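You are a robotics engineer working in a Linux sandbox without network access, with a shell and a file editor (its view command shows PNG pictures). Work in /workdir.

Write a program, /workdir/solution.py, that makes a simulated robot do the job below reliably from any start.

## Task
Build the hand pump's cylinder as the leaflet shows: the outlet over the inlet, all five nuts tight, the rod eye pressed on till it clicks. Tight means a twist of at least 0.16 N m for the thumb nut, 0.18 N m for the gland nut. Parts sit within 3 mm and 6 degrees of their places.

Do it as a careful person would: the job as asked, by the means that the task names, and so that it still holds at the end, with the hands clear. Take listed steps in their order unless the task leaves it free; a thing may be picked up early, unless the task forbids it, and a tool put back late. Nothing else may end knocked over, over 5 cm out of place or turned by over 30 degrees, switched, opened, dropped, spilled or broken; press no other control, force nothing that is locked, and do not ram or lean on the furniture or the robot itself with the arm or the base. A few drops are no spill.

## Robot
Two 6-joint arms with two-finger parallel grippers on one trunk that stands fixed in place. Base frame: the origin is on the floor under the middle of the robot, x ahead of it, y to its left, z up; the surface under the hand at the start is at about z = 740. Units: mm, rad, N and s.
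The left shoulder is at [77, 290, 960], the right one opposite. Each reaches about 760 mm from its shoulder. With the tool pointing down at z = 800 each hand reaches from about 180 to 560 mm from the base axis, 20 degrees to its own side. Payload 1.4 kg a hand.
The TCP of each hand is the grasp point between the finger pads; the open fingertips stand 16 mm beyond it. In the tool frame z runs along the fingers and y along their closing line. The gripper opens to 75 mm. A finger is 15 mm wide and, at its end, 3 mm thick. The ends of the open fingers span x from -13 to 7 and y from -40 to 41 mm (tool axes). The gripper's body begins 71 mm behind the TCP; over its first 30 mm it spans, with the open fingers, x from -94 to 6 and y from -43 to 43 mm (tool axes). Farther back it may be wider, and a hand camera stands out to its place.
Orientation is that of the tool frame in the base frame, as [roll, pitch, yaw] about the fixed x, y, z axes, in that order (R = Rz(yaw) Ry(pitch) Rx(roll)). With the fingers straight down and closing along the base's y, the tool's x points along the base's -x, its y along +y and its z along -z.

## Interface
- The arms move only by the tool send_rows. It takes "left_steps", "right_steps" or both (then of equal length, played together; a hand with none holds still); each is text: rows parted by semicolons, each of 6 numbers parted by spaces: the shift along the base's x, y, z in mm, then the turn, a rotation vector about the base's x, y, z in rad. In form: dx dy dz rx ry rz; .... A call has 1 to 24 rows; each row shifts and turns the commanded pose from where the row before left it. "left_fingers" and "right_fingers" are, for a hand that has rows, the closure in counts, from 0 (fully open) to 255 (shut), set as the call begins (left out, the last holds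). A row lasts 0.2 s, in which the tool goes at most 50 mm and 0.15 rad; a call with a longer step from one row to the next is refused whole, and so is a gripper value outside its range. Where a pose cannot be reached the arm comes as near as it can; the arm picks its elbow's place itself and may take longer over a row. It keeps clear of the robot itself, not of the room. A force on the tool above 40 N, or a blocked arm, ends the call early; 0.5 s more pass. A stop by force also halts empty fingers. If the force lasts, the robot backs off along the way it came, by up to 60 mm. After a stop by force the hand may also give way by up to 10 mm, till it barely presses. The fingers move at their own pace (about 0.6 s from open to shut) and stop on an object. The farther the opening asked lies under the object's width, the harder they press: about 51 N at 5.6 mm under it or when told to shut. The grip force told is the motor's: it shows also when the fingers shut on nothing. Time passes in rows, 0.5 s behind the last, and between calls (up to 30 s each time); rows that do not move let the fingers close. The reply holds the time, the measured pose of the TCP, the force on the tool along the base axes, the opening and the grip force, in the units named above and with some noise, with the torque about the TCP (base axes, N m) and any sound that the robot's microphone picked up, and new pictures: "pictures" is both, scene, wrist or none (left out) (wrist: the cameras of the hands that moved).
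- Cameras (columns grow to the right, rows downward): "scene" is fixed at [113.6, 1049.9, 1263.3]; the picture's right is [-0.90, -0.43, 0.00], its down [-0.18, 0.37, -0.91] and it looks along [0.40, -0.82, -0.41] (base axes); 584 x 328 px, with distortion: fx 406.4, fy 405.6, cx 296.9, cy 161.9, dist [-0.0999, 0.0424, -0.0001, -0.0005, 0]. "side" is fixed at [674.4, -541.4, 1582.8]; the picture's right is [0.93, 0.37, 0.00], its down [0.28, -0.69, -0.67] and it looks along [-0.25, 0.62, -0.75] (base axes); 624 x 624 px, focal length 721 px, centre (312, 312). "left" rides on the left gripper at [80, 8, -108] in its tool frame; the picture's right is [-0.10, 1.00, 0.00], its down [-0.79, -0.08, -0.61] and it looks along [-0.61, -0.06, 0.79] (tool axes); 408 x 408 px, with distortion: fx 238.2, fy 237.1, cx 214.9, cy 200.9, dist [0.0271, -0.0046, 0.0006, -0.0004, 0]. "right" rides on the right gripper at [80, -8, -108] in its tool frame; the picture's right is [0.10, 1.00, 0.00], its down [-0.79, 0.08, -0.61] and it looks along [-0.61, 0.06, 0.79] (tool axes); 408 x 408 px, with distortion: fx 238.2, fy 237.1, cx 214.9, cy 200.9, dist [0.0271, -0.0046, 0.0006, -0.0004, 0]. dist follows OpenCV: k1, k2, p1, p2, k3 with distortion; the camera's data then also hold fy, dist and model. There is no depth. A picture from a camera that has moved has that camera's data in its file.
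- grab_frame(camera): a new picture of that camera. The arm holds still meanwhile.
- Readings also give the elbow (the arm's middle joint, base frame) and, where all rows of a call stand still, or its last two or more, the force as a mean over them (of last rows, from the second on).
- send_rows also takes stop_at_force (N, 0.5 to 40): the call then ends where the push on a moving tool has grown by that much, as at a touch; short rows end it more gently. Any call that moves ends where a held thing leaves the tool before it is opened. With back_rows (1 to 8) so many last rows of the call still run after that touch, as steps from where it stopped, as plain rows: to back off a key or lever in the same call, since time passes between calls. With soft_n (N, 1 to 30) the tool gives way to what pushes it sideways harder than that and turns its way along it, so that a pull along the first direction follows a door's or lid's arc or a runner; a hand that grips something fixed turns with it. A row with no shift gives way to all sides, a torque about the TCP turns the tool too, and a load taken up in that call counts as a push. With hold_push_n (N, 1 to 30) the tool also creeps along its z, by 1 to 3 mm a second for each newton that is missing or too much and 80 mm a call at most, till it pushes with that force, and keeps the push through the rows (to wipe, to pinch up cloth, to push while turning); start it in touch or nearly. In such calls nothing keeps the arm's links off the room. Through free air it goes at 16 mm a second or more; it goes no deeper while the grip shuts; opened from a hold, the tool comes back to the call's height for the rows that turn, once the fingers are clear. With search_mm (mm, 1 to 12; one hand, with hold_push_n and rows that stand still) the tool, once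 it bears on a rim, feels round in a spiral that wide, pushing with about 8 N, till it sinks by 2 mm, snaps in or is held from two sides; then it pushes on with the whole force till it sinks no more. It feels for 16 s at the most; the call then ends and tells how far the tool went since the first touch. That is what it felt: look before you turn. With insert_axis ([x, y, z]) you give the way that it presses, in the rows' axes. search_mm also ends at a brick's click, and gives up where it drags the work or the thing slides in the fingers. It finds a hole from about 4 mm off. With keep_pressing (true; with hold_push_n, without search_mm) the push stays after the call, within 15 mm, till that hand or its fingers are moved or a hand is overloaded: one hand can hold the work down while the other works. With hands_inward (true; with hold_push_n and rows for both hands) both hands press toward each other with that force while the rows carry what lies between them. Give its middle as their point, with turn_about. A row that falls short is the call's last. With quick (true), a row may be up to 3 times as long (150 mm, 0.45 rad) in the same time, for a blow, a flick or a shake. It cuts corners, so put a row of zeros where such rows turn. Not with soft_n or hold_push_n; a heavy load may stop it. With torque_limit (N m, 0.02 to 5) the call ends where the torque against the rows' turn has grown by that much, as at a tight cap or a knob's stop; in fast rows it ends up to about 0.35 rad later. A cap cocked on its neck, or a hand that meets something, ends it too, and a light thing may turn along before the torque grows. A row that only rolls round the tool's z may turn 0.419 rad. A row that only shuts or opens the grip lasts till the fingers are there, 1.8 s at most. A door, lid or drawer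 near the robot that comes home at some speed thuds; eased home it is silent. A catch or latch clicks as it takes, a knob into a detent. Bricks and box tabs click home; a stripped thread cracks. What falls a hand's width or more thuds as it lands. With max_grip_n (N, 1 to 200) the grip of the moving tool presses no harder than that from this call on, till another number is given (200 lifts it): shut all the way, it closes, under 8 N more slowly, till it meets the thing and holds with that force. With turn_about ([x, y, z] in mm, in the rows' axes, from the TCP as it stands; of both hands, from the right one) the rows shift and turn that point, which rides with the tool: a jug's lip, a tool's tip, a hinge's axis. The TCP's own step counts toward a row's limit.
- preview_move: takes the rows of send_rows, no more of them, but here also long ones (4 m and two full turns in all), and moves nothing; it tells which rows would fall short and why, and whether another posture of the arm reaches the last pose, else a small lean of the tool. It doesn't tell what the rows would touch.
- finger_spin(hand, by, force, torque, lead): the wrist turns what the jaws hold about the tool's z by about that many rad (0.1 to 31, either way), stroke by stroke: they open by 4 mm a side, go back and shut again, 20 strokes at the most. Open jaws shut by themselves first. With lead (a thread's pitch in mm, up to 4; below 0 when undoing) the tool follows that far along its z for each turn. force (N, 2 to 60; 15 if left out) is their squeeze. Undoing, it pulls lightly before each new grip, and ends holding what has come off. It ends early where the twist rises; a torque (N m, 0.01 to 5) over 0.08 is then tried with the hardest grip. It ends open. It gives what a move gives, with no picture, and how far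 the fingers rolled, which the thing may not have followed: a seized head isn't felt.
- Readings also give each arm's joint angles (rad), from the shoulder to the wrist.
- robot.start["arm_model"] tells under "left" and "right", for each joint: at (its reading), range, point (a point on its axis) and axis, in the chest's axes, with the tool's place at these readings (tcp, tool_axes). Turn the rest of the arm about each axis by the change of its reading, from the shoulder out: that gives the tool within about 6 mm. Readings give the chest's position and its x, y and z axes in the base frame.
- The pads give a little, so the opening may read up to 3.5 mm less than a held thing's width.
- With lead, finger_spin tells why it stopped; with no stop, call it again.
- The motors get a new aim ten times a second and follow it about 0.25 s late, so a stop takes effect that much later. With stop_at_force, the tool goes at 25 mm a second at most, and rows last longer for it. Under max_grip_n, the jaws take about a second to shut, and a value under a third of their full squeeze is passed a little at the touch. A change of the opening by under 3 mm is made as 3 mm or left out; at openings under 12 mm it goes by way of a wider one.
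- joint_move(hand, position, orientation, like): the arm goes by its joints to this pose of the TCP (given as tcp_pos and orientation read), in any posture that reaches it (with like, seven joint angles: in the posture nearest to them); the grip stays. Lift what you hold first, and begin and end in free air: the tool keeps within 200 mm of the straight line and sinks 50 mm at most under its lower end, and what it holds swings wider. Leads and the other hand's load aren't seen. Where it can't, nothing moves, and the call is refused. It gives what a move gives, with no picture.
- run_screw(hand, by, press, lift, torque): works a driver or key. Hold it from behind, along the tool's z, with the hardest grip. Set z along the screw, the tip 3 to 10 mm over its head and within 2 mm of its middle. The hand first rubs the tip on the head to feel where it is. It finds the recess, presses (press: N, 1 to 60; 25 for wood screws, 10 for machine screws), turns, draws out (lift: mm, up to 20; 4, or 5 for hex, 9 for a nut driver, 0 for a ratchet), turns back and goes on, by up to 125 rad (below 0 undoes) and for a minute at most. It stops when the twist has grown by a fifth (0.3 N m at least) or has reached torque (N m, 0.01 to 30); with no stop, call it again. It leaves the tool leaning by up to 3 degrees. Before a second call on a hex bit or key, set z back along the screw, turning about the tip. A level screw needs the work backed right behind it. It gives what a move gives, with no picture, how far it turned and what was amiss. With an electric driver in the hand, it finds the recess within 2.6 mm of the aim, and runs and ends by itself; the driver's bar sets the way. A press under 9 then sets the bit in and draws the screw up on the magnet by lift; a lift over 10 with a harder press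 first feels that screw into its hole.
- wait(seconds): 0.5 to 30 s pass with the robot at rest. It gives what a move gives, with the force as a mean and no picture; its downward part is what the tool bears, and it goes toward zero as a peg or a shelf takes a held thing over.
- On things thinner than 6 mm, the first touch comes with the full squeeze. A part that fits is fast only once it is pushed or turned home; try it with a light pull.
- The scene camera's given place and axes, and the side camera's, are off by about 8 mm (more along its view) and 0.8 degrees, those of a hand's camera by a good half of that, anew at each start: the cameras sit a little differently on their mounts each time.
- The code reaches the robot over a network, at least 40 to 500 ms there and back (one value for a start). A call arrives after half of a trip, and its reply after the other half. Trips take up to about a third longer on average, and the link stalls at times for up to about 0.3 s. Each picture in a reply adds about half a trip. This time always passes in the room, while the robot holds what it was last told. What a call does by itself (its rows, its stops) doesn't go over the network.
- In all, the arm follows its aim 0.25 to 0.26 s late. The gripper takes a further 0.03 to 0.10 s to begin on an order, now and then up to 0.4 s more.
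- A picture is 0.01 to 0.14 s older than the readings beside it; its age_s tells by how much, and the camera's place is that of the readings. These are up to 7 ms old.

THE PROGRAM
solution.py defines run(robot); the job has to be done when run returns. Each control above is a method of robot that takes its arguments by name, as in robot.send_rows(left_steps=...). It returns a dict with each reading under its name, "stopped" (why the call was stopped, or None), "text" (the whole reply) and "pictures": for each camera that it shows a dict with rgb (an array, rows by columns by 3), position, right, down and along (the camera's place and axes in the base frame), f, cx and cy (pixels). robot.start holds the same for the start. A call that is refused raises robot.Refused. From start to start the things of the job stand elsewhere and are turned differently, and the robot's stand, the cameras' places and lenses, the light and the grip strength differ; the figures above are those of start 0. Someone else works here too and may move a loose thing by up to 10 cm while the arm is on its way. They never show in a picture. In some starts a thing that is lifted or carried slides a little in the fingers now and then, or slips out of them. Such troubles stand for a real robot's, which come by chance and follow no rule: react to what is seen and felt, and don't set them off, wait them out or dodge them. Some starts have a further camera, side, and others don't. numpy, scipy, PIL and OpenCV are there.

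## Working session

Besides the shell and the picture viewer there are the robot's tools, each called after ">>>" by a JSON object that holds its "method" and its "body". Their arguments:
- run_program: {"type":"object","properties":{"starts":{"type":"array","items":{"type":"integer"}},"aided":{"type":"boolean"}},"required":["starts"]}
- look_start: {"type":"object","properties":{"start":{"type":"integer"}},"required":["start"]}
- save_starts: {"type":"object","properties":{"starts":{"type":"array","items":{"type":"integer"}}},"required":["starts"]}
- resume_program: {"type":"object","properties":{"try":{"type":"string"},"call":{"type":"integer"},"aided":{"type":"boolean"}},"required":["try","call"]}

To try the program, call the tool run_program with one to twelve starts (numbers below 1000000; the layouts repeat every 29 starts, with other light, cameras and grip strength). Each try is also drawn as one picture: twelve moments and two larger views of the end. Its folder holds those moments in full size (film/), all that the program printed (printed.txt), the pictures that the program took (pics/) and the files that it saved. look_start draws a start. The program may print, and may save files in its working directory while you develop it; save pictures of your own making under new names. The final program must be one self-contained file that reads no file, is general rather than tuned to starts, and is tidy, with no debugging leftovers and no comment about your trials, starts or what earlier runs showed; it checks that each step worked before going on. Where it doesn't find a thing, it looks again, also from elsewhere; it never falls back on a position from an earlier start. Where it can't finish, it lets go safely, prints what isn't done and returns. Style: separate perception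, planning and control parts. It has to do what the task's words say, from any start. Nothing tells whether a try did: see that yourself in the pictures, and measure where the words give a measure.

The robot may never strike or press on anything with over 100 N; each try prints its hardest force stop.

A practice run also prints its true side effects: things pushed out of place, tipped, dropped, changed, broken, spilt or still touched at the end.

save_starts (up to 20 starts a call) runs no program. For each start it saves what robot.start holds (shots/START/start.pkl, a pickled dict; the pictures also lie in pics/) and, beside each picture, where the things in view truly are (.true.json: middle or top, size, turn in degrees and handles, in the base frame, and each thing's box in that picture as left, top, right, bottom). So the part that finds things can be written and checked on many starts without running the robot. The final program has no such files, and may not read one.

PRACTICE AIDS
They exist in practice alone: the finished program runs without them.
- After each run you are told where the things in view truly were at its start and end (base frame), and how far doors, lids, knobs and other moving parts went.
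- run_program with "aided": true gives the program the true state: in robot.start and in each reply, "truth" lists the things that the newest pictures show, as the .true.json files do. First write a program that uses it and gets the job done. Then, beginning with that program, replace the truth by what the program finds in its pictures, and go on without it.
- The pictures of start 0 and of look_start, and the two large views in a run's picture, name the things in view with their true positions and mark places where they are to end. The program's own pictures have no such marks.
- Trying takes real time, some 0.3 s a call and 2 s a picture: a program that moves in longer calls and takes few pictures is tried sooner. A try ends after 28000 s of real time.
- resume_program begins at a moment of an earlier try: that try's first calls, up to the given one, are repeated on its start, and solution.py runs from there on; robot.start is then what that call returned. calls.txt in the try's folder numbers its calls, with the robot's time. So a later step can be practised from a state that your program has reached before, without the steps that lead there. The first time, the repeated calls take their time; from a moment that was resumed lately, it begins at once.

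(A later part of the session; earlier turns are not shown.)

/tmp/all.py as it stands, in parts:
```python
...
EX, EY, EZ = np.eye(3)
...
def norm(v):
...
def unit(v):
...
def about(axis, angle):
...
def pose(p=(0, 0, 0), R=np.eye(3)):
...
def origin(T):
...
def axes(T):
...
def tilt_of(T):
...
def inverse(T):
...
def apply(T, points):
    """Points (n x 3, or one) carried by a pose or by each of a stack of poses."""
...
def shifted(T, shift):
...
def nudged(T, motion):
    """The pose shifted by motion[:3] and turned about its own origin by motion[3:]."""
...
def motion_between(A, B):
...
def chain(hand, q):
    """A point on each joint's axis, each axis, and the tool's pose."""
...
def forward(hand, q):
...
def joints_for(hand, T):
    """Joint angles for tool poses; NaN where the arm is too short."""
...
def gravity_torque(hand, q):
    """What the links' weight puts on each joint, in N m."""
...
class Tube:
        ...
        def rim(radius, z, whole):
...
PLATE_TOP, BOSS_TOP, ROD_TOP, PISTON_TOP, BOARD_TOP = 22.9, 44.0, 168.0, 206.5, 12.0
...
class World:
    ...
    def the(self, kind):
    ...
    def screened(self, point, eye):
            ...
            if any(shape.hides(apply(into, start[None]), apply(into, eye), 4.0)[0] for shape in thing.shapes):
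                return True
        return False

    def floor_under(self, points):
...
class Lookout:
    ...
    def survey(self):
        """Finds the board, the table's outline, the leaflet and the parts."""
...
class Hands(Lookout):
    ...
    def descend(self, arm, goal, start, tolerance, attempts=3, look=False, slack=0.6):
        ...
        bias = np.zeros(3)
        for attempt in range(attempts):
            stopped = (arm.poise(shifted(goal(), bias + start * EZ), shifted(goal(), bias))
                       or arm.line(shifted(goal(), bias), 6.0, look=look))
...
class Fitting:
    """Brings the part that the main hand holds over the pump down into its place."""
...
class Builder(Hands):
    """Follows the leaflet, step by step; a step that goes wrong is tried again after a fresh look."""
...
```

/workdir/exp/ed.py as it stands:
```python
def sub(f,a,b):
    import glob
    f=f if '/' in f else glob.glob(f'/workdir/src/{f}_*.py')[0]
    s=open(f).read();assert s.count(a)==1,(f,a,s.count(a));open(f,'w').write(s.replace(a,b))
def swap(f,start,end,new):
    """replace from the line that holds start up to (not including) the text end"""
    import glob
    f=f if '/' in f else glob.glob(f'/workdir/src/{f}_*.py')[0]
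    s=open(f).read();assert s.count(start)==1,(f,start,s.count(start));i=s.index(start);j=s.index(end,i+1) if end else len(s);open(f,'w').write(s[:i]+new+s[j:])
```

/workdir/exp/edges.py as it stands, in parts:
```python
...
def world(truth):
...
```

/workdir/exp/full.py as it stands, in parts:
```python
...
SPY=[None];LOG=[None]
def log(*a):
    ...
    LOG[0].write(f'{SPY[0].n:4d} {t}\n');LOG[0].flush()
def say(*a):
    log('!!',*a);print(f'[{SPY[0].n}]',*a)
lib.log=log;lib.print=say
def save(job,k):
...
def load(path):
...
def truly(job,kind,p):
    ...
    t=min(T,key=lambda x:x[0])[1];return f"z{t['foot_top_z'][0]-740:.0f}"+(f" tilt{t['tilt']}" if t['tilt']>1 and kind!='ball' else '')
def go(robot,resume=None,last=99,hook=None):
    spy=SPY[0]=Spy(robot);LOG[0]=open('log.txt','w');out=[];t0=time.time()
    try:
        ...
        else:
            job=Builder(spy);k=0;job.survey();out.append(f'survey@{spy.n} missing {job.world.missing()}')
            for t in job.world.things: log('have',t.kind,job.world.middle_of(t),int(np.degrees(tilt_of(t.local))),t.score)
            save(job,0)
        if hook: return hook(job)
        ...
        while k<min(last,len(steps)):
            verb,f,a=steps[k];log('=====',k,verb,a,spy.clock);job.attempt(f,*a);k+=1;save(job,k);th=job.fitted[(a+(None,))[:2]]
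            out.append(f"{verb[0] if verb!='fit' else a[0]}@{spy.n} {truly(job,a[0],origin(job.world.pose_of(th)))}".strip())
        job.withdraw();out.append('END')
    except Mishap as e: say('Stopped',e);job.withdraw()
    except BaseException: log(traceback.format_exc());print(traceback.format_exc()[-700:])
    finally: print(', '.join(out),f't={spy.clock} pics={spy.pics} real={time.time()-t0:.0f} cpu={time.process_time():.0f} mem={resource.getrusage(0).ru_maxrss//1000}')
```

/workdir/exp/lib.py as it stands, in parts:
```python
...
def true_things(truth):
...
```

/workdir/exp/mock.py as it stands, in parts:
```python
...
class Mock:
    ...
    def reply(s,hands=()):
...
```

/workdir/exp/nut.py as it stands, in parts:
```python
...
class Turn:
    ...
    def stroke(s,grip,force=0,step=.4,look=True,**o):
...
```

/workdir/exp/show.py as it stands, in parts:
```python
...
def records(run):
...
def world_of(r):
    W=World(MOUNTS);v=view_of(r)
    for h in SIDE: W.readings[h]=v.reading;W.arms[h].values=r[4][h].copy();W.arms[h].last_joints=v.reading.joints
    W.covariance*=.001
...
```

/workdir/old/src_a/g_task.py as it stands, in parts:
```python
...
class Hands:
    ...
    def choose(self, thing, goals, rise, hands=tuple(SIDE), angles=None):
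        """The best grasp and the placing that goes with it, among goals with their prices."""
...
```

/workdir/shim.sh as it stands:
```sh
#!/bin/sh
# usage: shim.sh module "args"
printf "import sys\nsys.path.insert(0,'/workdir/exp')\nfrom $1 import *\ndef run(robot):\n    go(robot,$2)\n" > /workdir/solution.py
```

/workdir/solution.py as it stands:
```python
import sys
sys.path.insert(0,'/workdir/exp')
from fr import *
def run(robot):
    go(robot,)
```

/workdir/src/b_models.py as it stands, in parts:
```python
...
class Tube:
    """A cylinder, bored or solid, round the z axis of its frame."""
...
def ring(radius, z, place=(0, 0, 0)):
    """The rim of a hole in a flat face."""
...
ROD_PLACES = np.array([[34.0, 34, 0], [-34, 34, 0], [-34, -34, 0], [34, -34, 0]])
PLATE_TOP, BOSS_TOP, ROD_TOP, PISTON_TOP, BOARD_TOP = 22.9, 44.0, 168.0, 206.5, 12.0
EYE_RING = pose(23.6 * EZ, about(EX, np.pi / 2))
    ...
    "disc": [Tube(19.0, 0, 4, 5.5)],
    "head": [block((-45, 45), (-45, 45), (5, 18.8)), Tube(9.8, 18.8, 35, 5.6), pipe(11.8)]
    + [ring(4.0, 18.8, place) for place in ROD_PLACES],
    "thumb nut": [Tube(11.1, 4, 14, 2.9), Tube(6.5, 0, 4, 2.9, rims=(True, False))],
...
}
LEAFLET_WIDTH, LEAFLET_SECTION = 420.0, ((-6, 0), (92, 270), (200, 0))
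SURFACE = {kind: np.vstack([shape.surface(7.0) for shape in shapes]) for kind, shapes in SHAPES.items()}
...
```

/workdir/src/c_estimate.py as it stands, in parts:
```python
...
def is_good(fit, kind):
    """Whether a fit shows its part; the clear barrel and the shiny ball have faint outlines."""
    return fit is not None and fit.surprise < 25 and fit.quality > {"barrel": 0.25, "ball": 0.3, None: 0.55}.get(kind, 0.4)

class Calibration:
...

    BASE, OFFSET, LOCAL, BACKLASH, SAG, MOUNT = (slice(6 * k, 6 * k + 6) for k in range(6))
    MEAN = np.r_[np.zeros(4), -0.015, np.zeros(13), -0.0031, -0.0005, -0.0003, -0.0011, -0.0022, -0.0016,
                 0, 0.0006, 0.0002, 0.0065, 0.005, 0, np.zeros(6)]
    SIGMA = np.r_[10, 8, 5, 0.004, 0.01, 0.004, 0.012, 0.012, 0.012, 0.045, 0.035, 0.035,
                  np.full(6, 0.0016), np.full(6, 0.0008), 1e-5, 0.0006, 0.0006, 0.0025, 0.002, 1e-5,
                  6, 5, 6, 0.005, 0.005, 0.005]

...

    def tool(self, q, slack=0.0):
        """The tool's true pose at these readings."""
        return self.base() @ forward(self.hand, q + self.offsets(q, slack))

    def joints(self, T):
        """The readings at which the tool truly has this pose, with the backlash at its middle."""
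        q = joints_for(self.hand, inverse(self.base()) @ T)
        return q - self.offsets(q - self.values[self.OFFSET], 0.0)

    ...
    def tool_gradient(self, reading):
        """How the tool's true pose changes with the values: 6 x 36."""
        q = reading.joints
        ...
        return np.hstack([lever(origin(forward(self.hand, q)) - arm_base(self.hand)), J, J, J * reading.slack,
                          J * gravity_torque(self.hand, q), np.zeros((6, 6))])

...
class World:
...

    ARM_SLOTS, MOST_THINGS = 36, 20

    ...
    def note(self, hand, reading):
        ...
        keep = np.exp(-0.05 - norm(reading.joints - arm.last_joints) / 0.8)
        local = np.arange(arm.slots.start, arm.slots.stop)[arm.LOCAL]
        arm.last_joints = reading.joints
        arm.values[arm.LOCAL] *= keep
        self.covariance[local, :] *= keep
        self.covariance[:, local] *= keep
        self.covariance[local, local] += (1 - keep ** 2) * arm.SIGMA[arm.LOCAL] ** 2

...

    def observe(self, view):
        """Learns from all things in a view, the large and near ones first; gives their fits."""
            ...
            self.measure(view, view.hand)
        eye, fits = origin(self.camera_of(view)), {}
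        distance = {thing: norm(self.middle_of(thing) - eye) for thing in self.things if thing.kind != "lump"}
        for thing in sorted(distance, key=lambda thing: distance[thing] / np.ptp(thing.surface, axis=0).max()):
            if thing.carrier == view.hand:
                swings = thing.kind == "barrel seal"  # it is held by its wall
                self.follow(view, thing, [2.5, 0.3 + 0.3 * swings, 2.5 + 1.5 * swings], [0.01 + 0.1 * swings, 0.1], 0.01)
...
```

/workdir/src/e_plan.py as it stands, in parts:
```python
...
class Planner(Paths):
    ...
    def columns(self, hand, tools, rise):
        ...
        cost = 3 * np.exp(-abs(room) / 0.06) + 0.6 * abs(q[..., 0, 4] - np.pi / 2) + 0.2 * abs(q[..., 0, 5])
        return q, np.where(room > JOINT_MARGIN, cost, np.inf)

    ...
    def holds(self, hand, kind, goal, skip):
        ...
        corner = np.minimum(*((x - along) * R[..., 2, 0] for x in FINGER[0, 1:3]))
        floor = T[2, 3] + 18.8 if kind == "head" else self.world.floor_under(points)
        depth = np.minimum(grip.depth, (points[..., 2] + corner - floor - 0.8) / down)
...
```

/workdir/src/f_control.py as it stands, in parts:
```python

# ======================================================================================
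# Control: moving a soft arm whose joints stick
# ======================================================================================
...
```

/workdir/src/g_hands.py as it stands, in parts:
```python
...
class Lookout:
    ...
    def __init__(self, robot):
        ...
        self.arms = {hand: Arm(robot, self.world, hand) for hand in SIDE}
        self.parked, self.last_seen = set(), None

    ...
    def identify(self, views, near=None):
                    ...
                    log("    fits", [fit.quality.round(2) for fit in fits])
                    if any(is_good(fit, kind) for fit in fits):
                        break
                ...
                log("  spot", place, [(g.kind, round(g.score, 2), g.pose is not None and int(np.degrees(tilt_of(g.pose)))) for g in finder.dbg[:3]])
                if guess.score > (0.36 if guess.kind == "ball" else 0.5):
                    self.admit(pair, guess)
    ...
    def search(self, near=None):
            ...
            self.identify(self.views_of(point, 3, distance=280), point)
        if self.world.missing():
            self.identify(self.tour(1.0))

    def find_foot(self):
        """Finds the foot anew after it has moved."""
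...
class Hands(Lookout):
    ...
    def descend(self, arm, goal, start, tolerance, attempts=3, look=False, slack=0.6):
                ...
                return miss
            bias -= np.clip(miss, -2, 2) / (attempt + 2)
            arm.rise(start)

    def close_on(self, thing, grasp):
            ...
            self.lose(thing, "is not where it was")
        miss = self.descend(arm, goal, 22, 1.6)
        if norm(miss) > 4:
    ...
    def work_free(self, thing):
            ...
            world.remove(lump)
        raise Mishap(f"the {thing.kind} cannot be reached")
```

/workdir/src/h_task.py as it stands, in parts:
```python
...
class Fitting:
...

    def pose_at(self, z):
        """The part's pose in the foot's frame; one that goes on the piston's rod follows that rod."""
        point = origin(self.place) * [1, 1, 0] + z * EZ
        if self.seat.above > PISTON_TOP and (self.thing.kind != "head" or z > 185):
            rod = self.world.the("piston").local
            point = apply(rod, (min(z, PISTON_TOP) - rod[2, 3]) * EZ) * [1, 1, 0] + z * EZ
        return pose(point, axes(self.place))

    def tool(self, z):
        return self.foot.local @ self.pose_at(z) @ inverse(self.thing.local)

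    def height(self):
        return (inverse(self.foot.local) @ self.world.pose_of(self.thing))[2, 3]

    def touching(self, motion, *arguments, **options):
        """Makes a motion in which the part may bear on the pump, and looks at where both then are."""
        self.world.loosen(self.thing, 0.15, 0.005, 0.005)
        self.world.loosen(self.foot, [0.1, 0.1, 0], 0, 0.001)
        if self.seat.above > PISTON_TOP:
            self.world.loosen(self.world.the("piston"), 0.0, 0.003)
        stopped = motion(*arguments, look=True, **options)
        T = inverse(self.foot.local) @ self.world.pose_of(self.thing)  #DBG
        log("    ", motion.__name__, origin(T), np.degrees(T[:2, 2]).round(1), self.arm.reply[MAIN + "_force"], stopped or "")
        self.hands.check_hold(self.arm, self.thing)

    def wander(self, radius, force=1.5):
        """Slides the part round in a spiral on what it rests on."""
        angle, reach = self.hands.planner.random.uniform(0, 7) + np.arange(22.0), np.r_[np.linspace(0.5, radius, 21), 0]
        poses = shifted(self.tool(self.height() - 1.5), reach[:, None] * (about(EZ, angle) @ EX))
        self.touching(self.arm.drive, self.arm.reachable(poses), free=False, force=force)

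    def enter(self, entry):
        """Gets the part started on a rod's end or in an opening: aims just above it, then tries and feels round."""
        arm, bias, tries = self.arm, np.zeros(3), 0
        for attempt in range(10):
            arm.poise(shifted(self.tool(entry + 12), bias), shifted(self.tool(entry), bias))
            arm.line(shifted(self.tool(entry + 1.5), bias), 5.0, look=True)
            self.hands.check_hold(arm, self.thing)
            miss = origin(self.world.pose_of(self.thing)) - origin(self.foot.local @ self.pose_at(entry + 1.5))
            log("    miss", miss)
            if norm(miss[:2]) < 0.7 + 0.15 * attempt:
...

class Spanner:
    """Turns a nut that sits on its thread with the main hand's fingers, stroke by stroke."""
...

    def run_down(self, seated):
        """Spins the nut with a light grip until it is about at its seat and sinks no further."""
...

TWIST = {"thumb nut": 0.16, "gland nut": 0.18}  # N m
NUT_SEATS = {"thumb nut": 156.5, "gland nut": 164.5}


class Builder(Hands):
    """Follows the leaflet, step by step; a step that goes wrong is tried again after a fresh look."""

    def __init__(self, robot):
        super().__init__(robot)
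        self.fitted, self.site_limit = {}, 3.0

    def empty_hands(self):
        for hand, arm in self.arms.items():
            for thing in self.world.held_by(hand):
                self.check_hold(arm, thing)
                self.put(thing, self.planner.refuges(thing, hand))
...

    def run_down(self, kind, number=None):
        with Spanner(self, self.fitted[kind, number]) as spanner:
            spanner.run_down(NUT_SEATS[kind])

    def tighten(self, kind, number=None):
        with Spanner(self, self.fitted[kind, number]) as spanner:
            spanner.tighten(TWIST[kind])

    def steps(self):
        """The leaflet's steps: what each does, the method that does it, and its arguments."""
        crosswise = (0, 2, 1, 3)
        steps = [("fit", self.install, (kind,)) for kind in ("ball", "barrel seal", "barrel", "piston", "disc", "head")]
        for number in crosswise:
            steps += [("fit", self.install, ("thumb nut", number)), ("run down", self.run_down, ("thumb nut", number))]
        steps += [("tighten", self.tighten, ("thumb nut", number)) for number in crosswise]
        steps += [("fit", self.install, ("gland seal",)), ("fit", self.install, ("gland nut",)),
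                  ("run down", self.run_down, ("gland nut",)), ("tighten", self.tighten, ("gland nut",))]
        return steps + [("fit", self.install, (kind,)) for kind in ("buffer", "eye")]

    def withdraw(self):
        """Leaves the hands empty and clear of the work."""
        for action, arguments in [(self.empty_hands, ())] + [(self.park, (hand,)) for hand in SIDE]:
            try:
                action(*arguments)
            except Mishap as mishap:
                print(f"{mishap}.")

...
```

```bash
cd /workdir/exp; export OMP_NUM_THREADS=1; cat > far2.py <<'E'
from show import *
import full
D=pickle.load(open('/tmp/far.pkl','rb'));B={}
for run,hand,n,q,F,T,m,I,_ in sorted(D,key=lambda d:(d[0],d[1],d[3][2])):
    if (run,hand) not in B:
        ck=min(int(f.split('_')[-1][:-4]) for f in glob.glob(f'/workdir/runs/{run}/ck_*'));A=full.load(f'/workdir/runs/{run}/ck_{ck}.pkl')[2].world.arms[hand];B[run,hand]=A.values[:3];print(run,hand,'base',A.values[:3].round(1),(A.values[6:9]*1e3).round())
    if q[2]<1.0:
        p=chain(hand,q)[0];r=unit(p[3]-p[1]);t=unit(np.cross(EZ,r));u=np.cross(r,t);M=np.array([r,t,u])
        print('  ',q[2].round(2),'res(r,t,u)',(M@m[:3]).round(1),'base',(M@B[run,hand]).round(1))
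E
python3 far2.py | head -60
```

```text
033_start0 left base [13.9  3.3 -6.1] [-8. 23. -7.]
   0.49 res(r,t,u) [-4.8 -8.2  0.5] base [ 2.1 13.  -8.2]
   0.6 res(r,t,u) [-12.6 -11.5  -2.3] base [ 9.  10.  -7.7]
   0.63 res(r,t,u) [-1.9 -0.4 -0.5] base [ 1.4 13.2 -8. ]
   0.73 res(r,t,u) [-4.4 -5.  -0.8] base [ 6.4 11.6 -8.1]
   0.75 res(r,t,u) [-4.9 -5.3 -0.9] base [ 6.7 10.9 -8.7]
   0.78 res(r,t,u) [-1.9 -1.1 -0.4] base [ 5.6 12.2 -7.8]
   0.78 res(r,t,u) [-3.8 -3.9 -0.3] base [ 6.5 11.2 -8.5]
   0.8 res(r,t,u) [-4.3 -4.   0. ] base [ 6.2 12.1 -7.4]
   0.82 res(r,t,u) [-3.3 -2.5 -0.3] base [ 6.7 11.1 -8.5]
   0.83 res(r,t,u) [-2.  -0.7 -0.2] base [ 5.9 11.9 -7.9]
   0.84 res(r,t,u) [-1.2 -3.  -1.7] base [ 6.6 12.  -7.2]
   0.88 res(r,t,u) [-1.9 -0.8 -0.4] base [ 6.7 11.2 -8.3]
   0.9 res(r,t,u) [-5.7 -5.2 -3.3] base [11.   7.7 -7.7]
   0.96 res(r,t,u) [-4.  -3.7 -0.5] base [ 9.4 10.2 -6.9]
033_start0 right base [-11.3   1.1  -2.2] [ -5.   1. -10.]
   0.74 res(r,t,u) [3.6 0.6 0.3] base [-10.5   5.   -0.7]
   0.79 res(r,t,u) [ 0.1 -0.2 -2.5] base [-10.1   5.6  -0.7]
   0.89 res(r,t,u) [-0.5  0.1 -1.4] base [-10.6   4.7   0.1]
   0.92 res(r,t,u) [-0.2 -0.   0.3] base [-9.3  6.9 -0.5]
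   0.95 res(r,t,u) [ 0.8  0.7 -0.3] base [-10.    5.9  -0.1]
   0.97 res(r,t,u) [ 0.8 -0.3  0.1] base [-11.5   0.9   0.7]
   0.98 res(r,t,u) [ 1.  -0.5 -0.9] base [-9.7  6.4  0. ]
033_start1 left base [-0.7  1.  -2.2] [ 4.  5. -7.]
   0.67 res(r,t,u) [ 0.1 -0.7  0.4] base [-2.   0.4 -1.4]
   0.75 res(r,t,u) [-0.5 -0.7 -0.3] base [-1.5 -0.1 -2. ]
   0.79 res(r,t,u) [ 0.6 -0.1 -0.1] base [-2.   0.4 -1.5]
   0.79 res(r,t,u) [-0.7 -0.3 -1.5] base [-1.5 -0.1 -2. ]
   0.82 res(r,t,u) [ 0.2 -0.7 -0.6] base [-1.7  0.  -1.8]
   0.85 res(r,t,u) [-0.   0.3 -0.2] base [-1.7 -0.  -1.8]
   0.93 res(r,t,u) [-0.5 -2.3  0.3] base [-1.8 -0.1 -1.8]
   0.95 res(r,t,u) [ 0.4 -0.5  0.4] base [-1.7  0.1 -1.9]
   0.95 res(r,t,u) [-3.6 -1.2  1.5] base [-1.8 -0.  -1.8]
   0.98 res(r,t,u) [ 0.5  0.4 -0.4] base [-1.7  0.  -1.9]
033_start1 right base [ 1.5 -0.3 -1.5] [-1.  6.  2.]
   0.97 res(r,t,u) [-0.2 -0.1 -1.5] base [ 0.7 -1.2 -1.6]
033_start2 left base [-8.2  6.5 -1.2] [ 5. -2. -3.]
   0.72 res(r,t,u) [ 1.9 -0.4 -0.3] base [-9.7  4.   0.4]
033_start4 left base [-6.4  2.9  0.6] [ 2. 18. -4.]
   0.57 res(r,t,u) [-0.8 -2.7 -1.1] base [-6.8  0.1  1.9]
   0.72 res(r,t,u) [-0.6 -0.1 -1.8] base [-6.7 -1.1  1.7]
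   0.96 res(r,t,u) [-12.   -1.    9.5] base [-6.  -3.3  1.6]
033_start4 right base [ 1.4  1.3 -1. ] [-0. 12.  5.]
   0.7 res(r,t,u) [0.6 0.5 0.7] base [ 1.8  0.3 -1.2]
   0.91 res(r,t,u) [-0.7 -0.3  0.9] base [ 1.4  0.8 -1.4]
033_start7 left base [-8.8  1.3 -2.8] [-4.  9. -7.]
   0.9 res(r,t,u) [ 2.9 -3.2  0.4] base [-9.1  2.   0.5]
   0.98 res(r,t,u) [ 0.  -0.7 -0.8] base [-8.1 -4.5  1.2]
033_start7 right base [ 5.4 -3.6 -4. ] [ 2. -2. -5.]
   0.68 res(r,t,u) [-1.3 -0.4  0.4] base [ 2.7 -5.5 -4.6]
   0.85 res(r,t,u) [-0.9  0.5  1. ] base [ 3.8 -4.6 -4.8]
```

```bash
cd /workdir/exp; cp -r ../src ../old/src_033; cat > /tmp/e1.py <<'E'
from ed import *
# --- calibration: fade near the stretched elbow
sub('c','''    BASE, OFFSET, LOCAL, BACKLASH, SAG, MOUNT = (slice(6 * k, 6 * k + 6) for k in range(6))
''','''    BASE, OFFSET, LOCAL, BACKLASH, SAG, MOUNT = (slice(6 * k, 6 * k + 6) for k in range(6))
    STRETCH = 36  # how much of the base's error is lost as the elbow straightens
    PASSING = np.r_[LOCAL, STRETCH]  # these hold only near the present posture
''')
sub('c','0, 0.0006, 0.0002, 0.0065, 0.005, 0, np.zeros(6)]','0, 0.0006, 0.0002, 0.0065, 0.005, 0, np.zeros(7)]')
sub('c','6, 5, 6, 0.005, 0.005, 0.005]','6, 5, 6, 0.005, 0.005, 0.005, 0.8]')
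sub('c','''    def tool(self, q, slack=0.0):
        """The tool's true pose at these readings."""
        return self.base() @ forward(self.hand, q + self.offsets(q, slack))
''','''    def stretch_shift(self, q):
        return np.clip((1.15 - q[..., 2:3]) / 0.7, 0, 1) * self.values[:3] * [1, 1, 0]

    def tool(self, q, slack=0.0):
        """The tool's true pose at these readings."""
        T = self.base() @ forward(self.hand, q + self.offsets(q, slack))
        return shifted(T, self.values[self.STRETCH] * self.stretch_shift(q))
''')
sub('c','''        q = joints_for(self.hand, inverse(self.base()) @ T)
''','''        T = inverse(self.base()) @ T
        shift = self.values[self.STRETCH] * self.stretch_shift(joints_for(self.hand, T))
        q = joints_for(self.hand, shifted(T, -shift))
''')
sub('c','values: 6 x 36."""','values."""')
sub('c','''J * gravity_torque(self.hand, q), np.zeros((6, 6))])''','''J * gravity_torque(self.hand, q), np.zeros((6, 6)),
                          np.r_[self.stretch_shift(q), 0, 0, 0][:, None]])''')
sub('c','ARM_SLOTS, MOST_THINGS = 36, 20','ARM_SLOTS, MOST_THINGS = len(Calibration.MEAN), 20')
sub('c','arm.slots.stop)[arm.LOCAL]','arm.slots.stop)[arm.PASSING]')
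sub('c','arm.values[arm.LOCAL] *= keep','arm.values[arm.PASSING] *= keep')
sub('c','arm.SIGMA[arm.LOCAL] ** 2','arm.SIGMA[arm.PASSING] ** 2')
sub('c','''    return fit is not None and fit.surprise < 25 and fit.quality > {"barrel": 0.25, "ball": 0.3, None: 0.55}.get(kind, 0.4)''',
'''    least = {"barrel": 0.17, "ball": 0.3, None: 0.55}.get(kind, 0.38)
    return fit is not None and fit.surprise < 25 and fit.quality > least''')
sub('c','''    def observe(self, view):''','''    def choose(self, view, thing, poses, shift, tilt):
        """Sets a thing to the best fit near any of these poses on its carrier, if one is good."""
        carrier, before = self.pose_of(thing.carrier), thing.local
        self.place(thing, before, shift, tilt, carrier=thing.carrier)
        G, blur = self.spread(view, thing)
        fits = [(self.match(view, thing.shapes, carrier @ T, G @ self.covariance @ G.T + blur, thing, 1), T)
                for T in poses]
        fits = [(fit, T) for fit, T in fits if is_good(fit, thing.kind)]
        if fits:
            fit, T = max(fits, key=lambda pair: pair[0].quality - 0.004 * pair[0].surprise)
            thing.local = inverse(carrier) @ nudged(carrier @ T, fit.motion)
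            log("   chose", fit.quality, fit.surprise, origin(thing.local), np.degrees(tilt_of(thing.local)), thing.local[:2, 2])

    def observe(self, view):''')
sub('c','''        eye, fits = origin(self.camera_of(view)), {}
        distance = {thing: norm(self.middle_of(thing) - eye) for thing in self.things if thing.kind != "lump"}''','''        camera, fits = self.camera_of(view), {}
        distance = {thing: norm(self.middle_of(thing) - origin(camera))
                    for thing in self.things if thing.kind != "lump"}''')
sub('c','''            if thing.carrier == view.hand:
                swings''','''            if thing.carrier == view.hand and view.inside(view.pixels(camera, origin(self.pose_of(thing))), 15):
                swings''')
sub('e','''        return q, np.where(room > JOINT_MARGIN, cost, np.inf)''','''        return q, np.where(room > JOINT_MARGIN, cost + 10 * np.maximum(0.9 - q[..., 0, 2], 0), np.inf)''')
# --- hands
sub('g','''                    if any(is_good(fit, kind) for fit in fits):''','''                    if sum(is_good(fit, kind) and fit.quality > 0.28 * (tilt > 0) for fit in fits) > (tilt > 0):''')
sub('g','''                if guess.score > (0.36 if guess.kind == "ball" else 0.5):''','''                if guess.score > {"ball": 0.36, "gland nut": 0.5}.get(guess.kind, 0.39) * self.strictness:''')
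sub('g','''        self.parked, self.last_seen = set(), None''','''        self.parked, self.last_seen, self.strictness = set(), None, 1.0''')
sub('g','''        if self.world.missing():
            self.identify(self.tour(1.0))''','''        if self.world.missing():
            self.identify(self.tour(1.0))
        if self.world.missing():
            self.strictness = max(self.strictness - 0.1, 0.7)''')
swap('g','''            bias -= np.clip(miss, -2, 2) / (attempt + 2)''','''            arm.rise(start)''','''            bias = np.clip(bias - miss * (0.7 if norm(miss) > 2.5 else 1 / (attempt + 2)), -12, 12)
''')
sub('g','''        miss = self.descend(arm, goal, 22, 1.6)''','''        miss = self.descend(arm, goal, 22, 1.6, 5, look=arm.joints()[2] < 1.1)''')
sub('g','''        raise Mishap(f"the {thing.kind} cannot be reached")''','''        self.lose(thing, "cannot be reached")''')
# --- seats
swap('b','''SEATS = {''','''LEAFLET_WIDTH''','''SEATS = {
    "ball": Seat(185, (), 92, 23, 0, 10),
    "barrel seal": Seat(185, (), 100, 37, 0, 8),
    "barrel": Seat(185, (BOSS_TOP,), 27, 27, 26, 4),
    "piston": Seat(185, (142,), 45, 44, 14, 2),
    "disc": Seat(222, (PISTON_TOP,), 185, 60, 6, 5),
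    "head": Seat(222, (PISTON_TOP - 5, ROD_TOP - 5), 138.5, 138, 9, 4),
    "thumb nut": Seat(184, (ROD_TOP,), 164, 164, 3, 5),
    "gland seal": Seat(222, (PISTON_TOP,), 177, 177, 22, 6),
    "gland nut": Seat(222, (193,), 169.5, 169.5, 16, 5),
    "buffer": Seat(222, (PISTON_TOP,), 183, 183, 25, 6),
    "eye": Seat(222, (PISTON_TOP,), 193, 193, 32, 8),
}
''')
sub('b','PLATE_TOP, BOSS_TOP, ROD_TOP, PISTON_TOP, BOARD_TOP = 22.9, 44.0, 168.0, 206.5, 12.0','PLATE_TOP, BOSS_TOP, ROD_TOP, PISTON_TOP, HEAD_PLATE, BOARD_TOP = 22.9, 44.0, 168.0, 206.5, 18.8, 12.0')
sub('b','(5, 18.8)), Tube(9.8, 18.8, 35, 5.6)','(5, HEAD_PLATE)), Tube(9.8, HEAD_PLATE, 35, 5.6)')
sub('b','ring(4.0, 18.8, place)','ring(4.0, HEAD_PLATE, place)')
sub('e','T[2, 3] + 18.8','T[2, 3] + HEAD_PLATE')
swap('h','''    def pose_at(self, z):''','''class Spanner''','''    def pose_at(self, z):
        """The part's pose in the foot's frame; one that goes on the piston's rod first aims at that rod's end."""
        point = origin(self.place)
        if self.seat.above > PISTON_TOP and z > self.seat.entries[0] - 4:
            point = apply(self.world.the("piston").local, 2 * MIDDLE["piston"])
        return pose(point * [1, 1, 0] + z * EZ, axes(self.place))

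    def tool(self, z):
        return self.foot.local @ self.pose_at(z) @ inverse(self.thing.local)

    def height(self):
        return (inverse(self.foot.local) @ self.world.pose_of(self.thing))[2, 3]

    def offset(self):
        """How far the part is beside its way down."""
        return origin(self.world.pose_of(self.thing)) - origin(self.foot.local @ self.pose_at(self.height()))

    def touching(self, motion, *arguments, **options):
        """Makes a motion in which the part may bear on the pump, and looks at where both then are."""
        world = self.world
        world.loosen(self.thing, 0.15, 0.005, 0.005)
        world.loosen(self.foot, [0.1, 0.1, 0], 0, 0.001)
        if self.thing.kind in ("disc", "head") and self.height() > 198 and self.arm.sees(world.the("piston")):
            world.loosen(world.the("piston"), 0.0, 0.003)
        stopped = motion(*arguments, look=True, **options)
        T = inverse(self.foot.local) @ self.world.pose_of(self.thing)  #DBG
        log("    ", motion.__name__, origin(T), np.degrees(T[:2, 2]).round(1), self.arm.reply[MAIN + "_force"], self.arm.width, stopped or "")
        self.hands.check_hold(self.arm, self.thing)
        if stopped:
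            raise Mishap(f"the {self.thing.kind} was stopped on its way in: {stopped}")

    def wander(self, radius):
        """Slides the part round in a spiral on what it rests on, turning it to and fro if it is not round."""
        angle = self.hands.planner.random.uniform(0, 7) + np.arange(22.0)
        reach = np.r_[np.linspace(0.5, radius, 21), 0]
        spin = reach * np.sin(0.7 * angle) / 150 * (self.thing.kind in KEYED)
        motions = np.c_[reach[:, None] * (about(EZ, angle) @ EX), spin[:, None] * EZ]
        path = self.arm.reachable(nudged(self.tool(self.height() - 1.5), motions))
        self.touching(self.arm.drive, path, free=False, force=1.5)

    def enter(self, entry, sink=2.0):
        """Gets the part started on a rod's end or in an opening: aims just above it, then tries and feels round."""
        arm, bias, tries = self.arm, np.zeros(3), 0
        for attempt in range(12):
            arm.line(self.tool(entry + 12), 7.0, free=False)
            arm.poise(shifted(self.tool(entry + 12), bias), shifted(self.tool(entry), bias))
            arm.line(shifted(self.tool(entry + 2), bias), 5.0, look=True)
            self.hands.check_hold(arm, self.thing)
            log("    miss", self.offset(), self.height() - entry - 2)
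            if norm(self.offset()) > 0.7 + 0.12 * attempt:
                bias -= np.clip(self.offset(), -2, 2) / (1.5 + attempt / 2)
                continue
            self.touching(arm.line, shifted(self.tool(entry - 3.5), bias), 3.0, free=False)
            if self.height() > entry - 2:
                force = min(self.seat.push, 4 + 3 * tries, 13)
                self.touching(arm.press, [self.tool(entry - 3)] * 6, -force * EZ, 1.0)
            for radius in (1.6, 2.4 + 0.3 * tries):
                if self.height() > entry - 2:
                    self.wander(radius)
            if self.height() < entry - (sink if norm(self.offset()) < 2.3 else 2):
                return
            tries += 1
        raise Mishap(f"the {self.thing.kind} does not go on")

    def push(self, goal):
        """Pushes the part down to a height or a click, harder while it stays behind; gives whether it got there."""
        force, step, stalls = 0.0, 8.0, 0
        for _ in range(30):
            z = self.height()
            if z < goal + 0.8 or stalls > 1 or "click" in self.arm.heard:
                break
            to = max(z - step, goal - 1)
            poses = [self.tool(level) for level in np.r_[np.linspace(z, to, 5), to]]
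            self.touching(self.arm.press, poses, -force * EZ, 1.0)
            gone = z - self.height()
            log("       force", force)
            stalls += gone < 0.5 and force >= self.seat.push * (0.45 if z < goal + 2.5 else 1)
            force = np.clip(force + np.clip(0.5 * (self.height() - to) + 3 * (gone < 1), -5, 6), 0, self.seat.push)
            step = np.clip(2 * gone, 2, 20)
        return self.height() < goal + 2.5

    def feel_rod_end(self):
        """The height that is read when a nut lies on its rod's end, off the middle."""
        aside = 4 * self.arm.tool()[:3, 1]
        self.arm.line(shifted(self.tool(ROD_TOP + 10), aside), 6.0, free=False)
        self.touching(self.arm.line, shifted(self.tool(ROD_TOP - 3), aside), 3.0, free=False)
        first = self.height()
        self.touching(self.arm.press, [shifted(self.tool(first - 1), aside)] * 6, -2 * EZ, 1.0)
        return min(self.height() + 0.2, (first + self.height()) / 2)

    def centre_seal(self):
        """If the barrel's seal hangs on the boss's top, slides it to the middle with the barrel's rim."""
        arm, seal = self.arm, self.world.the("barrel seal")
        for _ in range(6):
            arm.line(self.tool(125), 12.0, look=True, free=False)
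            self.world.choose(arm.view, seal, SEAL_POSES, 2.0, 0.07)
            if tilt_of(seal.local) < 0.35:
                return
            low_side = unit(self.world.pose_of(seal)[:3, 2] * [1, 1, 0])
            self.hands.descend(arm, lambda: shifted(self.tool(60), 4 * low_side), 16, 1.2, look=True, slack=2.0)
            self.touching(arm.line, shifted(self.tool(47), 4 * low_side), 3.0, free=False)
            self.touching(arm.line, shifted(self.tool(46), -8 * low_side), 1.0, free=False, force=1.0)
            arm.rise(20, 8.0, free=False)
        raise Mishap("the barrel's seal does not go round its boss")

    def insert(self):
        seat, kind, arm = self.seat, self.thing.kind, self.arm
        arm.heard = ""
        if kind in DROPPED:
            z = self.place[2, 3]
            arm.line(self.tool(z + 16), 8.0, look=True)
            self.hands.descend(arm, lambda: self.tool(z), 16, 0.7 if kind == "ball" else 0.4, 16, True, 2.0)
            return self.hands.check_hold(arm, self.thing)
        if kind == "thumb nut":
            return self.enter(self.feel_rod_end(), 0.9)
        if kind == "barrel":
            self.centre_seal()
        for entry in seat.entries:
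            self.enter(entry)
        if kind in ("gland seal", "buffer"):
            arm.set_grip(0, 35)
            self.push(seat.release)  # the next part takes it the rest of the way
        elif kind == "eye":
            self.push(seat.release - 6)
            log("  heard", arm.heard[-60:])
        else:
            for radius in np.arange(1.2, 3.5, 0.3):
                if self.push(seat.release):
                    return
                self.wander(radius)
            raise Mishap(f"the {kind} does not go down")

    def release(self):
        """Lets go, and draws the hand up clear of the pump."""
        arm, thing, z = self.arm, self.thing, self.height()
        falls = self.seat.rest < self.seat.release - 5
        if thing.kind not in DROPPED:
            arm.line(arm.tool(), free=False)
        arm.set_grip(GRIPS[thing.kind].width + 7)
        self.world.place(thing, self.pose_at(self.seat.rest if falls else z), [0.4, 0.4, 1.5], 0.006, 0.02, self.foot)
        if thing.kind == "barrel seal":
            self.world.loosen(thing, [1, 1, 4], 0.2)
        if thing.kind == "head":
            piston = self.world.the("piston")
            self.world.place(piston, pose(piston.local[2, 3] * EZ), [0.3, 0.3, 1], 0.002, 0, self.foot)
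        tips = apply(arm.tool(), 16 * EZ)[2] - TABLE
        arm.rise(max(self.seat.above, z + 2 * MIDDLE[thing.kind][2] + 14) - tips, 8.0, look=True, free=False)
        fit = arm.fits.get(thing)  #DBG
        log("  released", fit and (fit.quality.round(2), fit.surprise.round(1), fit.count), origin(thing.local))

    def run(self):
        try:
            self.insert()
        except Mishap:
            self.arm.rise(max(5.0, self.seat.above - self.height()), 8.0, free=False)
            raise
        self.release()


''')
sub('b','''LEAFLET_WIDTH,''','''# How the barrel's seal may come to lie: level round the boss, askew round it, or hanging on its top.
SEAL_POSES = [pose(z * EZ) for z in (25, 31, 37, 42)] + [
    pose(R=about(EZ, np.radians(azimuth))) @ pose([x, 0, z], about(EY, tilt))
    for x, z, tilt in ((0, 34, 0.2), (3, 38, 0.55)) for azimuth in range(0, 360, 30)]
LEAFLET_WIDTH,''')
swap('h','''    def run_down(self, seated):''','''# ======================================================================================
# The task''','''    def stroke(self, angle, step, squeeze, force, twist):
        """Grips the nut and turns it, then goes back open; gives how far it turned if the twist stopped it."""
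        arm, world, start = self.arm, self.world, self.yaw()
        world.loosen(self.nut, [0.05, 0.05, 0.6], 0.003)
        world.loosen(world.the("head"), 0.03, 0.002)
        world.loosen(world.the("foot"), [0.1, 0.1, 0], 0, 0.005)
        arm.set_grip(0, squeeze)
        if not self.hands.holds(arm, self.nut.kind):
            raise Mishap(f"the {self.nut.kind} is not between the fingers")
        foot = world.the("foot").local  #DBG
        stopped = self.swing(max(self.last, start - angle), step, None, 1.0, force, torque_limit=twist)
        turned = start - self.yaw()
        torque = arm.reply[MAIN + "_wrist_torque"], arm.reply[MAIN + "_force"], arm.width  #DBG
        arm.set_grip(self.opening)
        if stopped:
            world.loosen(world.the("foot"), [1, 1, 0], 0, 0.03)
        self.swing(self.first, 0.4, None, look=True)
        log("    stroke", self.nut.local[2, 3], turned, *torque, (stopped or "")[-30:], motion_between(foot, world.the("foot").local)[[0, 1, 5]], np.degrees(world.the("head").local[:2, 2]))
        return turned if "torque" in (stopped or "") else None

    def run_down(self, goal):
        """Spins the nut down to a height with a light grip, bearing on it until its thread has caught."""
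        start = self.nut.local[2, 3]
        for count in range(30):
            height = self.nut.local[2, 3]
            if height < goal + 0.3:
                return
            force = 0 if count > 1 and height < start - 1.5 else 2.5 + count / 3
            if self.stroke(np.inf, 0.4, 14, force, 0.14) is not None and self.nut.local[2, 3] < goal + 2:
                return
        raise Mishap(f"the {self.nut.kind} does not run down")

    def tighten(self, twist):
        """Turns the nut on by less than a turn; gives whether it withstood the twist at once."""
        turned = self.stroke(2.3, 0.11, 35, 8.0, twist)
        if turned is None:
            self.stroke(2.3, 0.11, 35, 8.0, twist)
        return turned is not None and turned < 0.5


''')
swap('h','''TWIST = {''','''class Builder''','''TWIST = {"thumb nut": 0.16, "gland nut": 0.18}  # N m
SPARE_TWIST = 0.07
NUT_SEATS = {"thumb nut": HEAD_PLATE, "gland nut": 27.0}  # over the head's underside
CROSSWISE = (0, 2, 1, 3)


''')
swap('h','''    def run_down(self, kind, number=None):''','''    def withdraw''','''    def run_down(self, kind, number=None):
        """Leaves a nut a little short of its seat, so that it does not pull the head askew."""
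        with Spanner(self, self.fitted[kind, number]) as spanner:
            spanner.run_down(self.world.the("head").local[2, 3] + NUT_SEATS[kind] + 1.6)

    def tighten(self, kind, numbers=(None,)):
        """Goes round the nuts, turning each a little, until all in a row are found tight."""
        tight = 0
        for number in 10 * numbers:
            with Spanner(self, self.fitted[kind, number]) as spanner:
                tight = tight + 1 if spanner.tighten(TWIST[kind] + SPARE_TWIST) else 0
            if tight == max(len(numbers), 2):
                return
        raise Mishap(f"a {kind} does not get tight")

    def steps(self):
        """The leaflet's steps: what each does, the method that does it, and its arguments."""
        steps = [("fit", self.install, (kind,)) for kind in ("ball", "barrel seal", "barrel", "piston", "disc", "head")]
        for number in CROSSWISE:
            steps += [("fit", self.install, ("thumb nut", number)), ("run down", self.run_down, ("thumb nut", number))]
        steps += [("tighten", self.tighten, ("thumb nut", CROSSWISE)), ("fit", self.install, ("gland seal",)),
                  ("fit", self.install, ("gland nut",)), ("run down", self.run_down, ("gland nut",)),
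                  ("tighten", self.tighten, ("gland nut",))]
        return steps + [("fit", self.install, (kind,)) for kind in ("buffer", "eye")]

''')
E
PYTHONPATH=. python3 /tmp/e1.py; grep -h "torque" ../runs/0[12]*/printed.txt ../runs/0[12]*/log.txt 2>/dev/null | grep -i stop | head -3 | cut -c1-220
cat > rg.py <<'E'
from show import *
lib.log=lambda *a:print(*[np.round(x,2) if not isinstance(x,str) else x for x in a],end=' ')
for run in sys.argv[1:]:
    F=None;n=0
    for r in records(run):
        T=true_things(r[6]);F=next((P for k,P,t in T if k=='foot'),F)
        e={k:(P,c) for k,P,c,_ in r[5]}
        if 'barrel seal' not in e or 'foot' not in e: continue
        f=e['foot'][0]
        if e['barrel seal'][1] or norm((origin(e['barrel seal'][0])-origin(f))[:2])>10 or r[1]!='left': continue
        W,v=world_of(r)
        if norm((origin(W.pose_of('left'))-origin(f))[:2])>80: continue
        s=W.the('barrel seal');W.place(s,inverse(f)@s.local,1,.1,0,W.the('foot'));t=time.time()
        print(run[-1],r[0],'barrel',e['barrel'][1] and int(e['barrel'][0][2,3]-740),end=' ');W.choose(v,s,SEAL_POSES,2.0,.07)
        print([(origin(inverse(F)@P).round(1).tolist(),t['tilt']) for k,P,t in T if k=='barrel seal'],round(time.time()-t,1));n+=1
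        if n==3: break
E
OMP_NUM_THREADS=1 python3 rg.py 033_start0 033_start1 033_start2 033_start4 033_start6 033_start7
```

```text
[583] stopped in row 5 (left hand): the torque grew by the amount asked; the commanded pose is now the measured one
[585] stopped in row 5 (left hand): the torque grew by the amount asked; the commanded pose is now the measured one
[587] stopped in row 8 (left hand): the torque grew by the amount asked; the commanded pose is now the measured oneTraceback (most recent call last):
  File "/workdir/exp/rg.py", line 12, in <module>
    if norm((origin(W.pose_of('left'))-origin(f))[:2])>80: continue
                    ~~~~~~~~~^^^^^^^^
  File "/workdir/src/c_estimate.py", line 368, in pose_of
    return pose() if body is None else self.arms[body].tool(*self.readings[body][:2])
                                       ~~~~~~~~~~~~~~~~~~~~^^^^^^^^^^^^^^^^^^^^^^^^^^
  File "/workdir/src/c_estimate.py", line 227, in tool
    return shifted(T, self.values[self.STRETCH] * self.stretch_shift(q))
                      ~~~~~~~~~~~^^^^^^^^^^^^^^
IndexError: index 36 is out of bounds for axis 0 with size 36
```

```bash
cd /workdir/exp; sed -i 's/W.arms\[h\].values=r\[4\]\[h\].copy()/W.arms[h].values=np.r_[r[4][h],0][:37]/' show.py; OMP_NUM_THREADS=1 python3 rg.py 033_start0 033_start1 033_start2 033_start4 033_start6 033_start7 | sed 's/  */ /g'
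```

```text
0 193 barrel None chose 0.78 0.26 [-0.29 0.54 34.7 ] 12.02 [0.21 0.02] [([0.3, 0.3, 27.0], 12)] 0.3
0 199 barrel 181 chose 0.83 1.38 [-0.61 0.53 32.84] 4.1 [ 0.07 -0.01] [([0.3, 0.3, 27.0], 12)] 0.3
0 200 barrel 63 chose 0.67 0.37 [-0.02 0.29 35.5 ] 11.43 [0.2 0.02] [([0.3, 0.3, 27.0], 12)] 0.4
1 136 barrel None chose 0.76 1.55 [ 0.18 0.92 37.24] 12.86 [0.12 0.18] [([-0.3, 0.7, 29.0], 13)] 0.3
1 155 barrel 182 chose 0.95 0.62 [ 0.29 0.01 37.06] 10.13 [0.14 0.1 ] [([-0.3, 0.7, 29.0], 13)] 0.3
1 156 barrel 62 chose 0.62 2.05 [ 0.28 1.26 37.23] 12.62 [0.12 0.18] [([-0.3, 0.7, 29.0], 13)] 0.4
2 182 barrel None chose 0.85 5.01 [-1.96 -2.07 38.95] 32.23 [-0.37 -0.38] [([-2.8, -2.4, 20.0], 32)] 0.3
2 188 barrel 182 chose 0.92 2.17 [-2.78 0.74 30.64] 13.17 [-0.13 -0.19] [([-2.8, -2.4, 20.0], 32)] 0.3
2 189 barrel 64 chose 0.7 2.06 [-2.38 -2.04 37.8 ] 29.87 [-0.31 -0.39] [([-2.8, -2.4, 20.0], 32)] 0.4
4 97 barrel None chose 0.75 4.03 [ 0.27 -0.05 32.57] 5.02 [-0.03 0.08] [([-0.2, 0.2, 28.0], 9)] 0.3
4 103 barrel 181 chose 0.89 2.5 [ 0.39 0. 33.81] 5.79 [0.09 0.05] [([-0.2, 0.2, 28.0], 9)] 0.3
4 104 barrel 66 chose 0.48 5.58 [ 4.27 0.26 25.79] 5.54 [-0.09 0.03] [([-0.2, 0.2, 28.0], 9)] 0.4
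6 182 barrel None chose 0.84 5.04 [-0.07 1.32 31. ] 4.17 [-0. -0.07] [([-0.6, 0.3, 33.0], 1)] 0.3
7 128 barrel None chose 0.78 1.56 [-0.18 0.2 37. ] 12.57 [0.16 0.15] [([0.5, 0.8, 28.0], 13)] 0.3
7 134 barrel 182 chose 0.88 0.59 [-0.31 -0.7 36.34] 9.45 [ 0.15 -0.06] [([0.5, 0.8, 28.0], 13)] 0.3
7 135 barrel 63 chose 0.72 1.93 [ 0.25 0.27 37.38] 12.82 [0.17 0.15] [([0.5, 0.8, 28.0], 13)] 0.4
```

```bash
cd /workdir/exp; cat > /tmp/e2.py <<'E'
from ed import *
sub('h','''    def enter(self, entry, sink=2.0):
        """Gets the part started on a rod's end or in an opening: aims just above it, then tries and feels round."""''','''    def enter(self, entry, sink=2.0, attempts=12):
        """Aims the part just above a rod's end or an opening, then tries and feels round; gives whether it went on."""''')
sub('h','''        for attempt in range(12):
            arm.line(self.tool(entry + 12)''','''        for attempt in range(attempts):
            arm.line(self.tool(entry + 12)''')
sub('h','''                return
            tries += 1
        raise Mishap(f"the {self.thing.kind} does not go on")''','''                return True
            tries += 1
        return False''')
swap('h','''    def centre_seal(self):''','''    def insert(self):''','''    def start_barrel(self):
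        """Gets the barrel on the boss; a seal that hangs on the boss's top is first slid to the middle with its rim."""
        arm, seal = self.arm, self.world.the("barrel seal")
        for _ in range(8):
            arm.line(self.tool(72), 10.0, look=True, free=False)
            self.world.choose(arm.view, seal, SEAL_POSES, 2.0, 0.07)
            if tilt_of(seal.local) > 0.35:
                low_side = unit(self.world.pose_of(seal)[:3, 2] * [1, 1, 0])
                self.hands.descend(arm, lambda: shifted(self.tool(60), 4 * low_side), 16, 1.2, 3, True, 2.0)
                self.touching(arm.line, shifted(self.tool(47), 4 * low_side), 3.0, free=False)
                self.touching(arm.line, shifted(self.tool(46), -8 * low_side), 1.0, free=False, force=1.0)
                arm.rise(20, 8.0, free=False)
            elif self.enter(BOSS_TOP, attempts=6):
                return True
        return False

''')
swap('h','''        if kind == "thumb nut":
            return self.enter''','''        if kind in ("gland seal", "buffer"):''','''        if kind == "thumb nut":
            started = self.enter(self.feel_rod_end(), 0.9)
        else:
            started = self.start_barrel() if kind == "barrel" else all(self.enter(entry) for entry in seat.entries)
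        if not started:
            raise Mishap(f"the {kind} does not go on")
''')
sub('h','''        else:
            for radius in np.arange(1.2''','''        elif kind != "thumb nut":
            for radius in np.arange(1.2''')
f='/workdir/exp/full.py'
sub(f,'''def say(*a):
    log('!!',*a);print(f'[{SPY[0].n}]',*a)''','''BAD=[0,5]
def say(*a):
    log('!!',*a);print(f'[{SPY[0].n}]',*a);BAD[0]+=1
    if BAD[0]==BAD[1]: raise SystemExit
import fcntl,ctypes,contextlib
LIBC=ctypes.CDLL('libc.so.6')
@contextlib.contextmanager
def slot(n=4):
    while True:
        for i in range(n):
            f=open(f'/tmp/slot{i}','w')
            try: fcntl.flock(f,fcntl.LOCK_EX|fcntl.LOCK_NB)
            except OSError: f.close();continue
            try: yield
            finally: LIBC.malloc_trim(0);f.close()
            return
        import select;select.select([],[],[],2)''')
sub(f,"job=Builder(spy);k=0;job.survey();out","job=Builder(spy);k=0\n            with slot(): job.survey()\n            out")
sub(f,"job.attempt(f,*a);k+=1;save(job,k);th=job.fitted[(a+(None,))[:2]]","BAD[0]=0;job.attempt(f,*a);k+=1;save(job,k);LIBC.malloc_trim(0);th=job.fitted.get((a+(None,))[:2]) or job.fitted['head',None]")
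sub(f,"{truly(job,a[0],","{truly(job,th.kind,")
sub(f,"verb[0] if verb!='fit' else a[0]}","verb[0] if verb!='fit' else a[0].replace('thumb ','').replace('barrel seal','seal').replace('gland ','g')}")
sub(f,"    except BaseException:","    except (SystemExit,KeyboardInterrupt): pass\n    except BaseException:")
sub(f,"def go(robot,resume=None,last=99,hook=None):\n","""def go(robot,resume=None,last=99,hook=None,hang=0):
    if hang and int(robot.start['left_tcp_pos'][0]*10)%hang==0:
        _at=Fitting.pose_at;print('hang');d=about(EZ,robot.start['left_tcp_pos'][1]*7)@EX*3
        Fitting.pose_at=lambda s,z:shifted(_at(s,z),d*(s.thing.kind=='barrel seal' and z>80))
""")
E
PYTHONPATH=. python3 /tmp/e2.py; cd ..; ./shim.sh full "hang=3"; rm -f STOP; cd exp; python3 -m pyflakes --version; cat ../src/*.py > /tmp/all.py; python3 -m pyflakes /tmp/all.py; python3 -c "import full"; (for i in $(seq 1 900); do free -m | awk 'NR==2{print $3,$7}'; sleep 10; done > /tmp/mem.txt &) ; ls /workdir/runs/033_start0 | head -20
```

```text
calls.txt
ck_193.pkl
ck_223.pkl
ck_289.pkl
ck_315.pkl
ck_368.pkl
ck_388.pkl
ck_423.pkl
ck_62.pkl
ck_98.pkl
film
film.png
log.txt
pics
printed.txt
solution.py
views.pkl
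python3.13: No module named pyflakes
python3.13: No module named pyflakes
```

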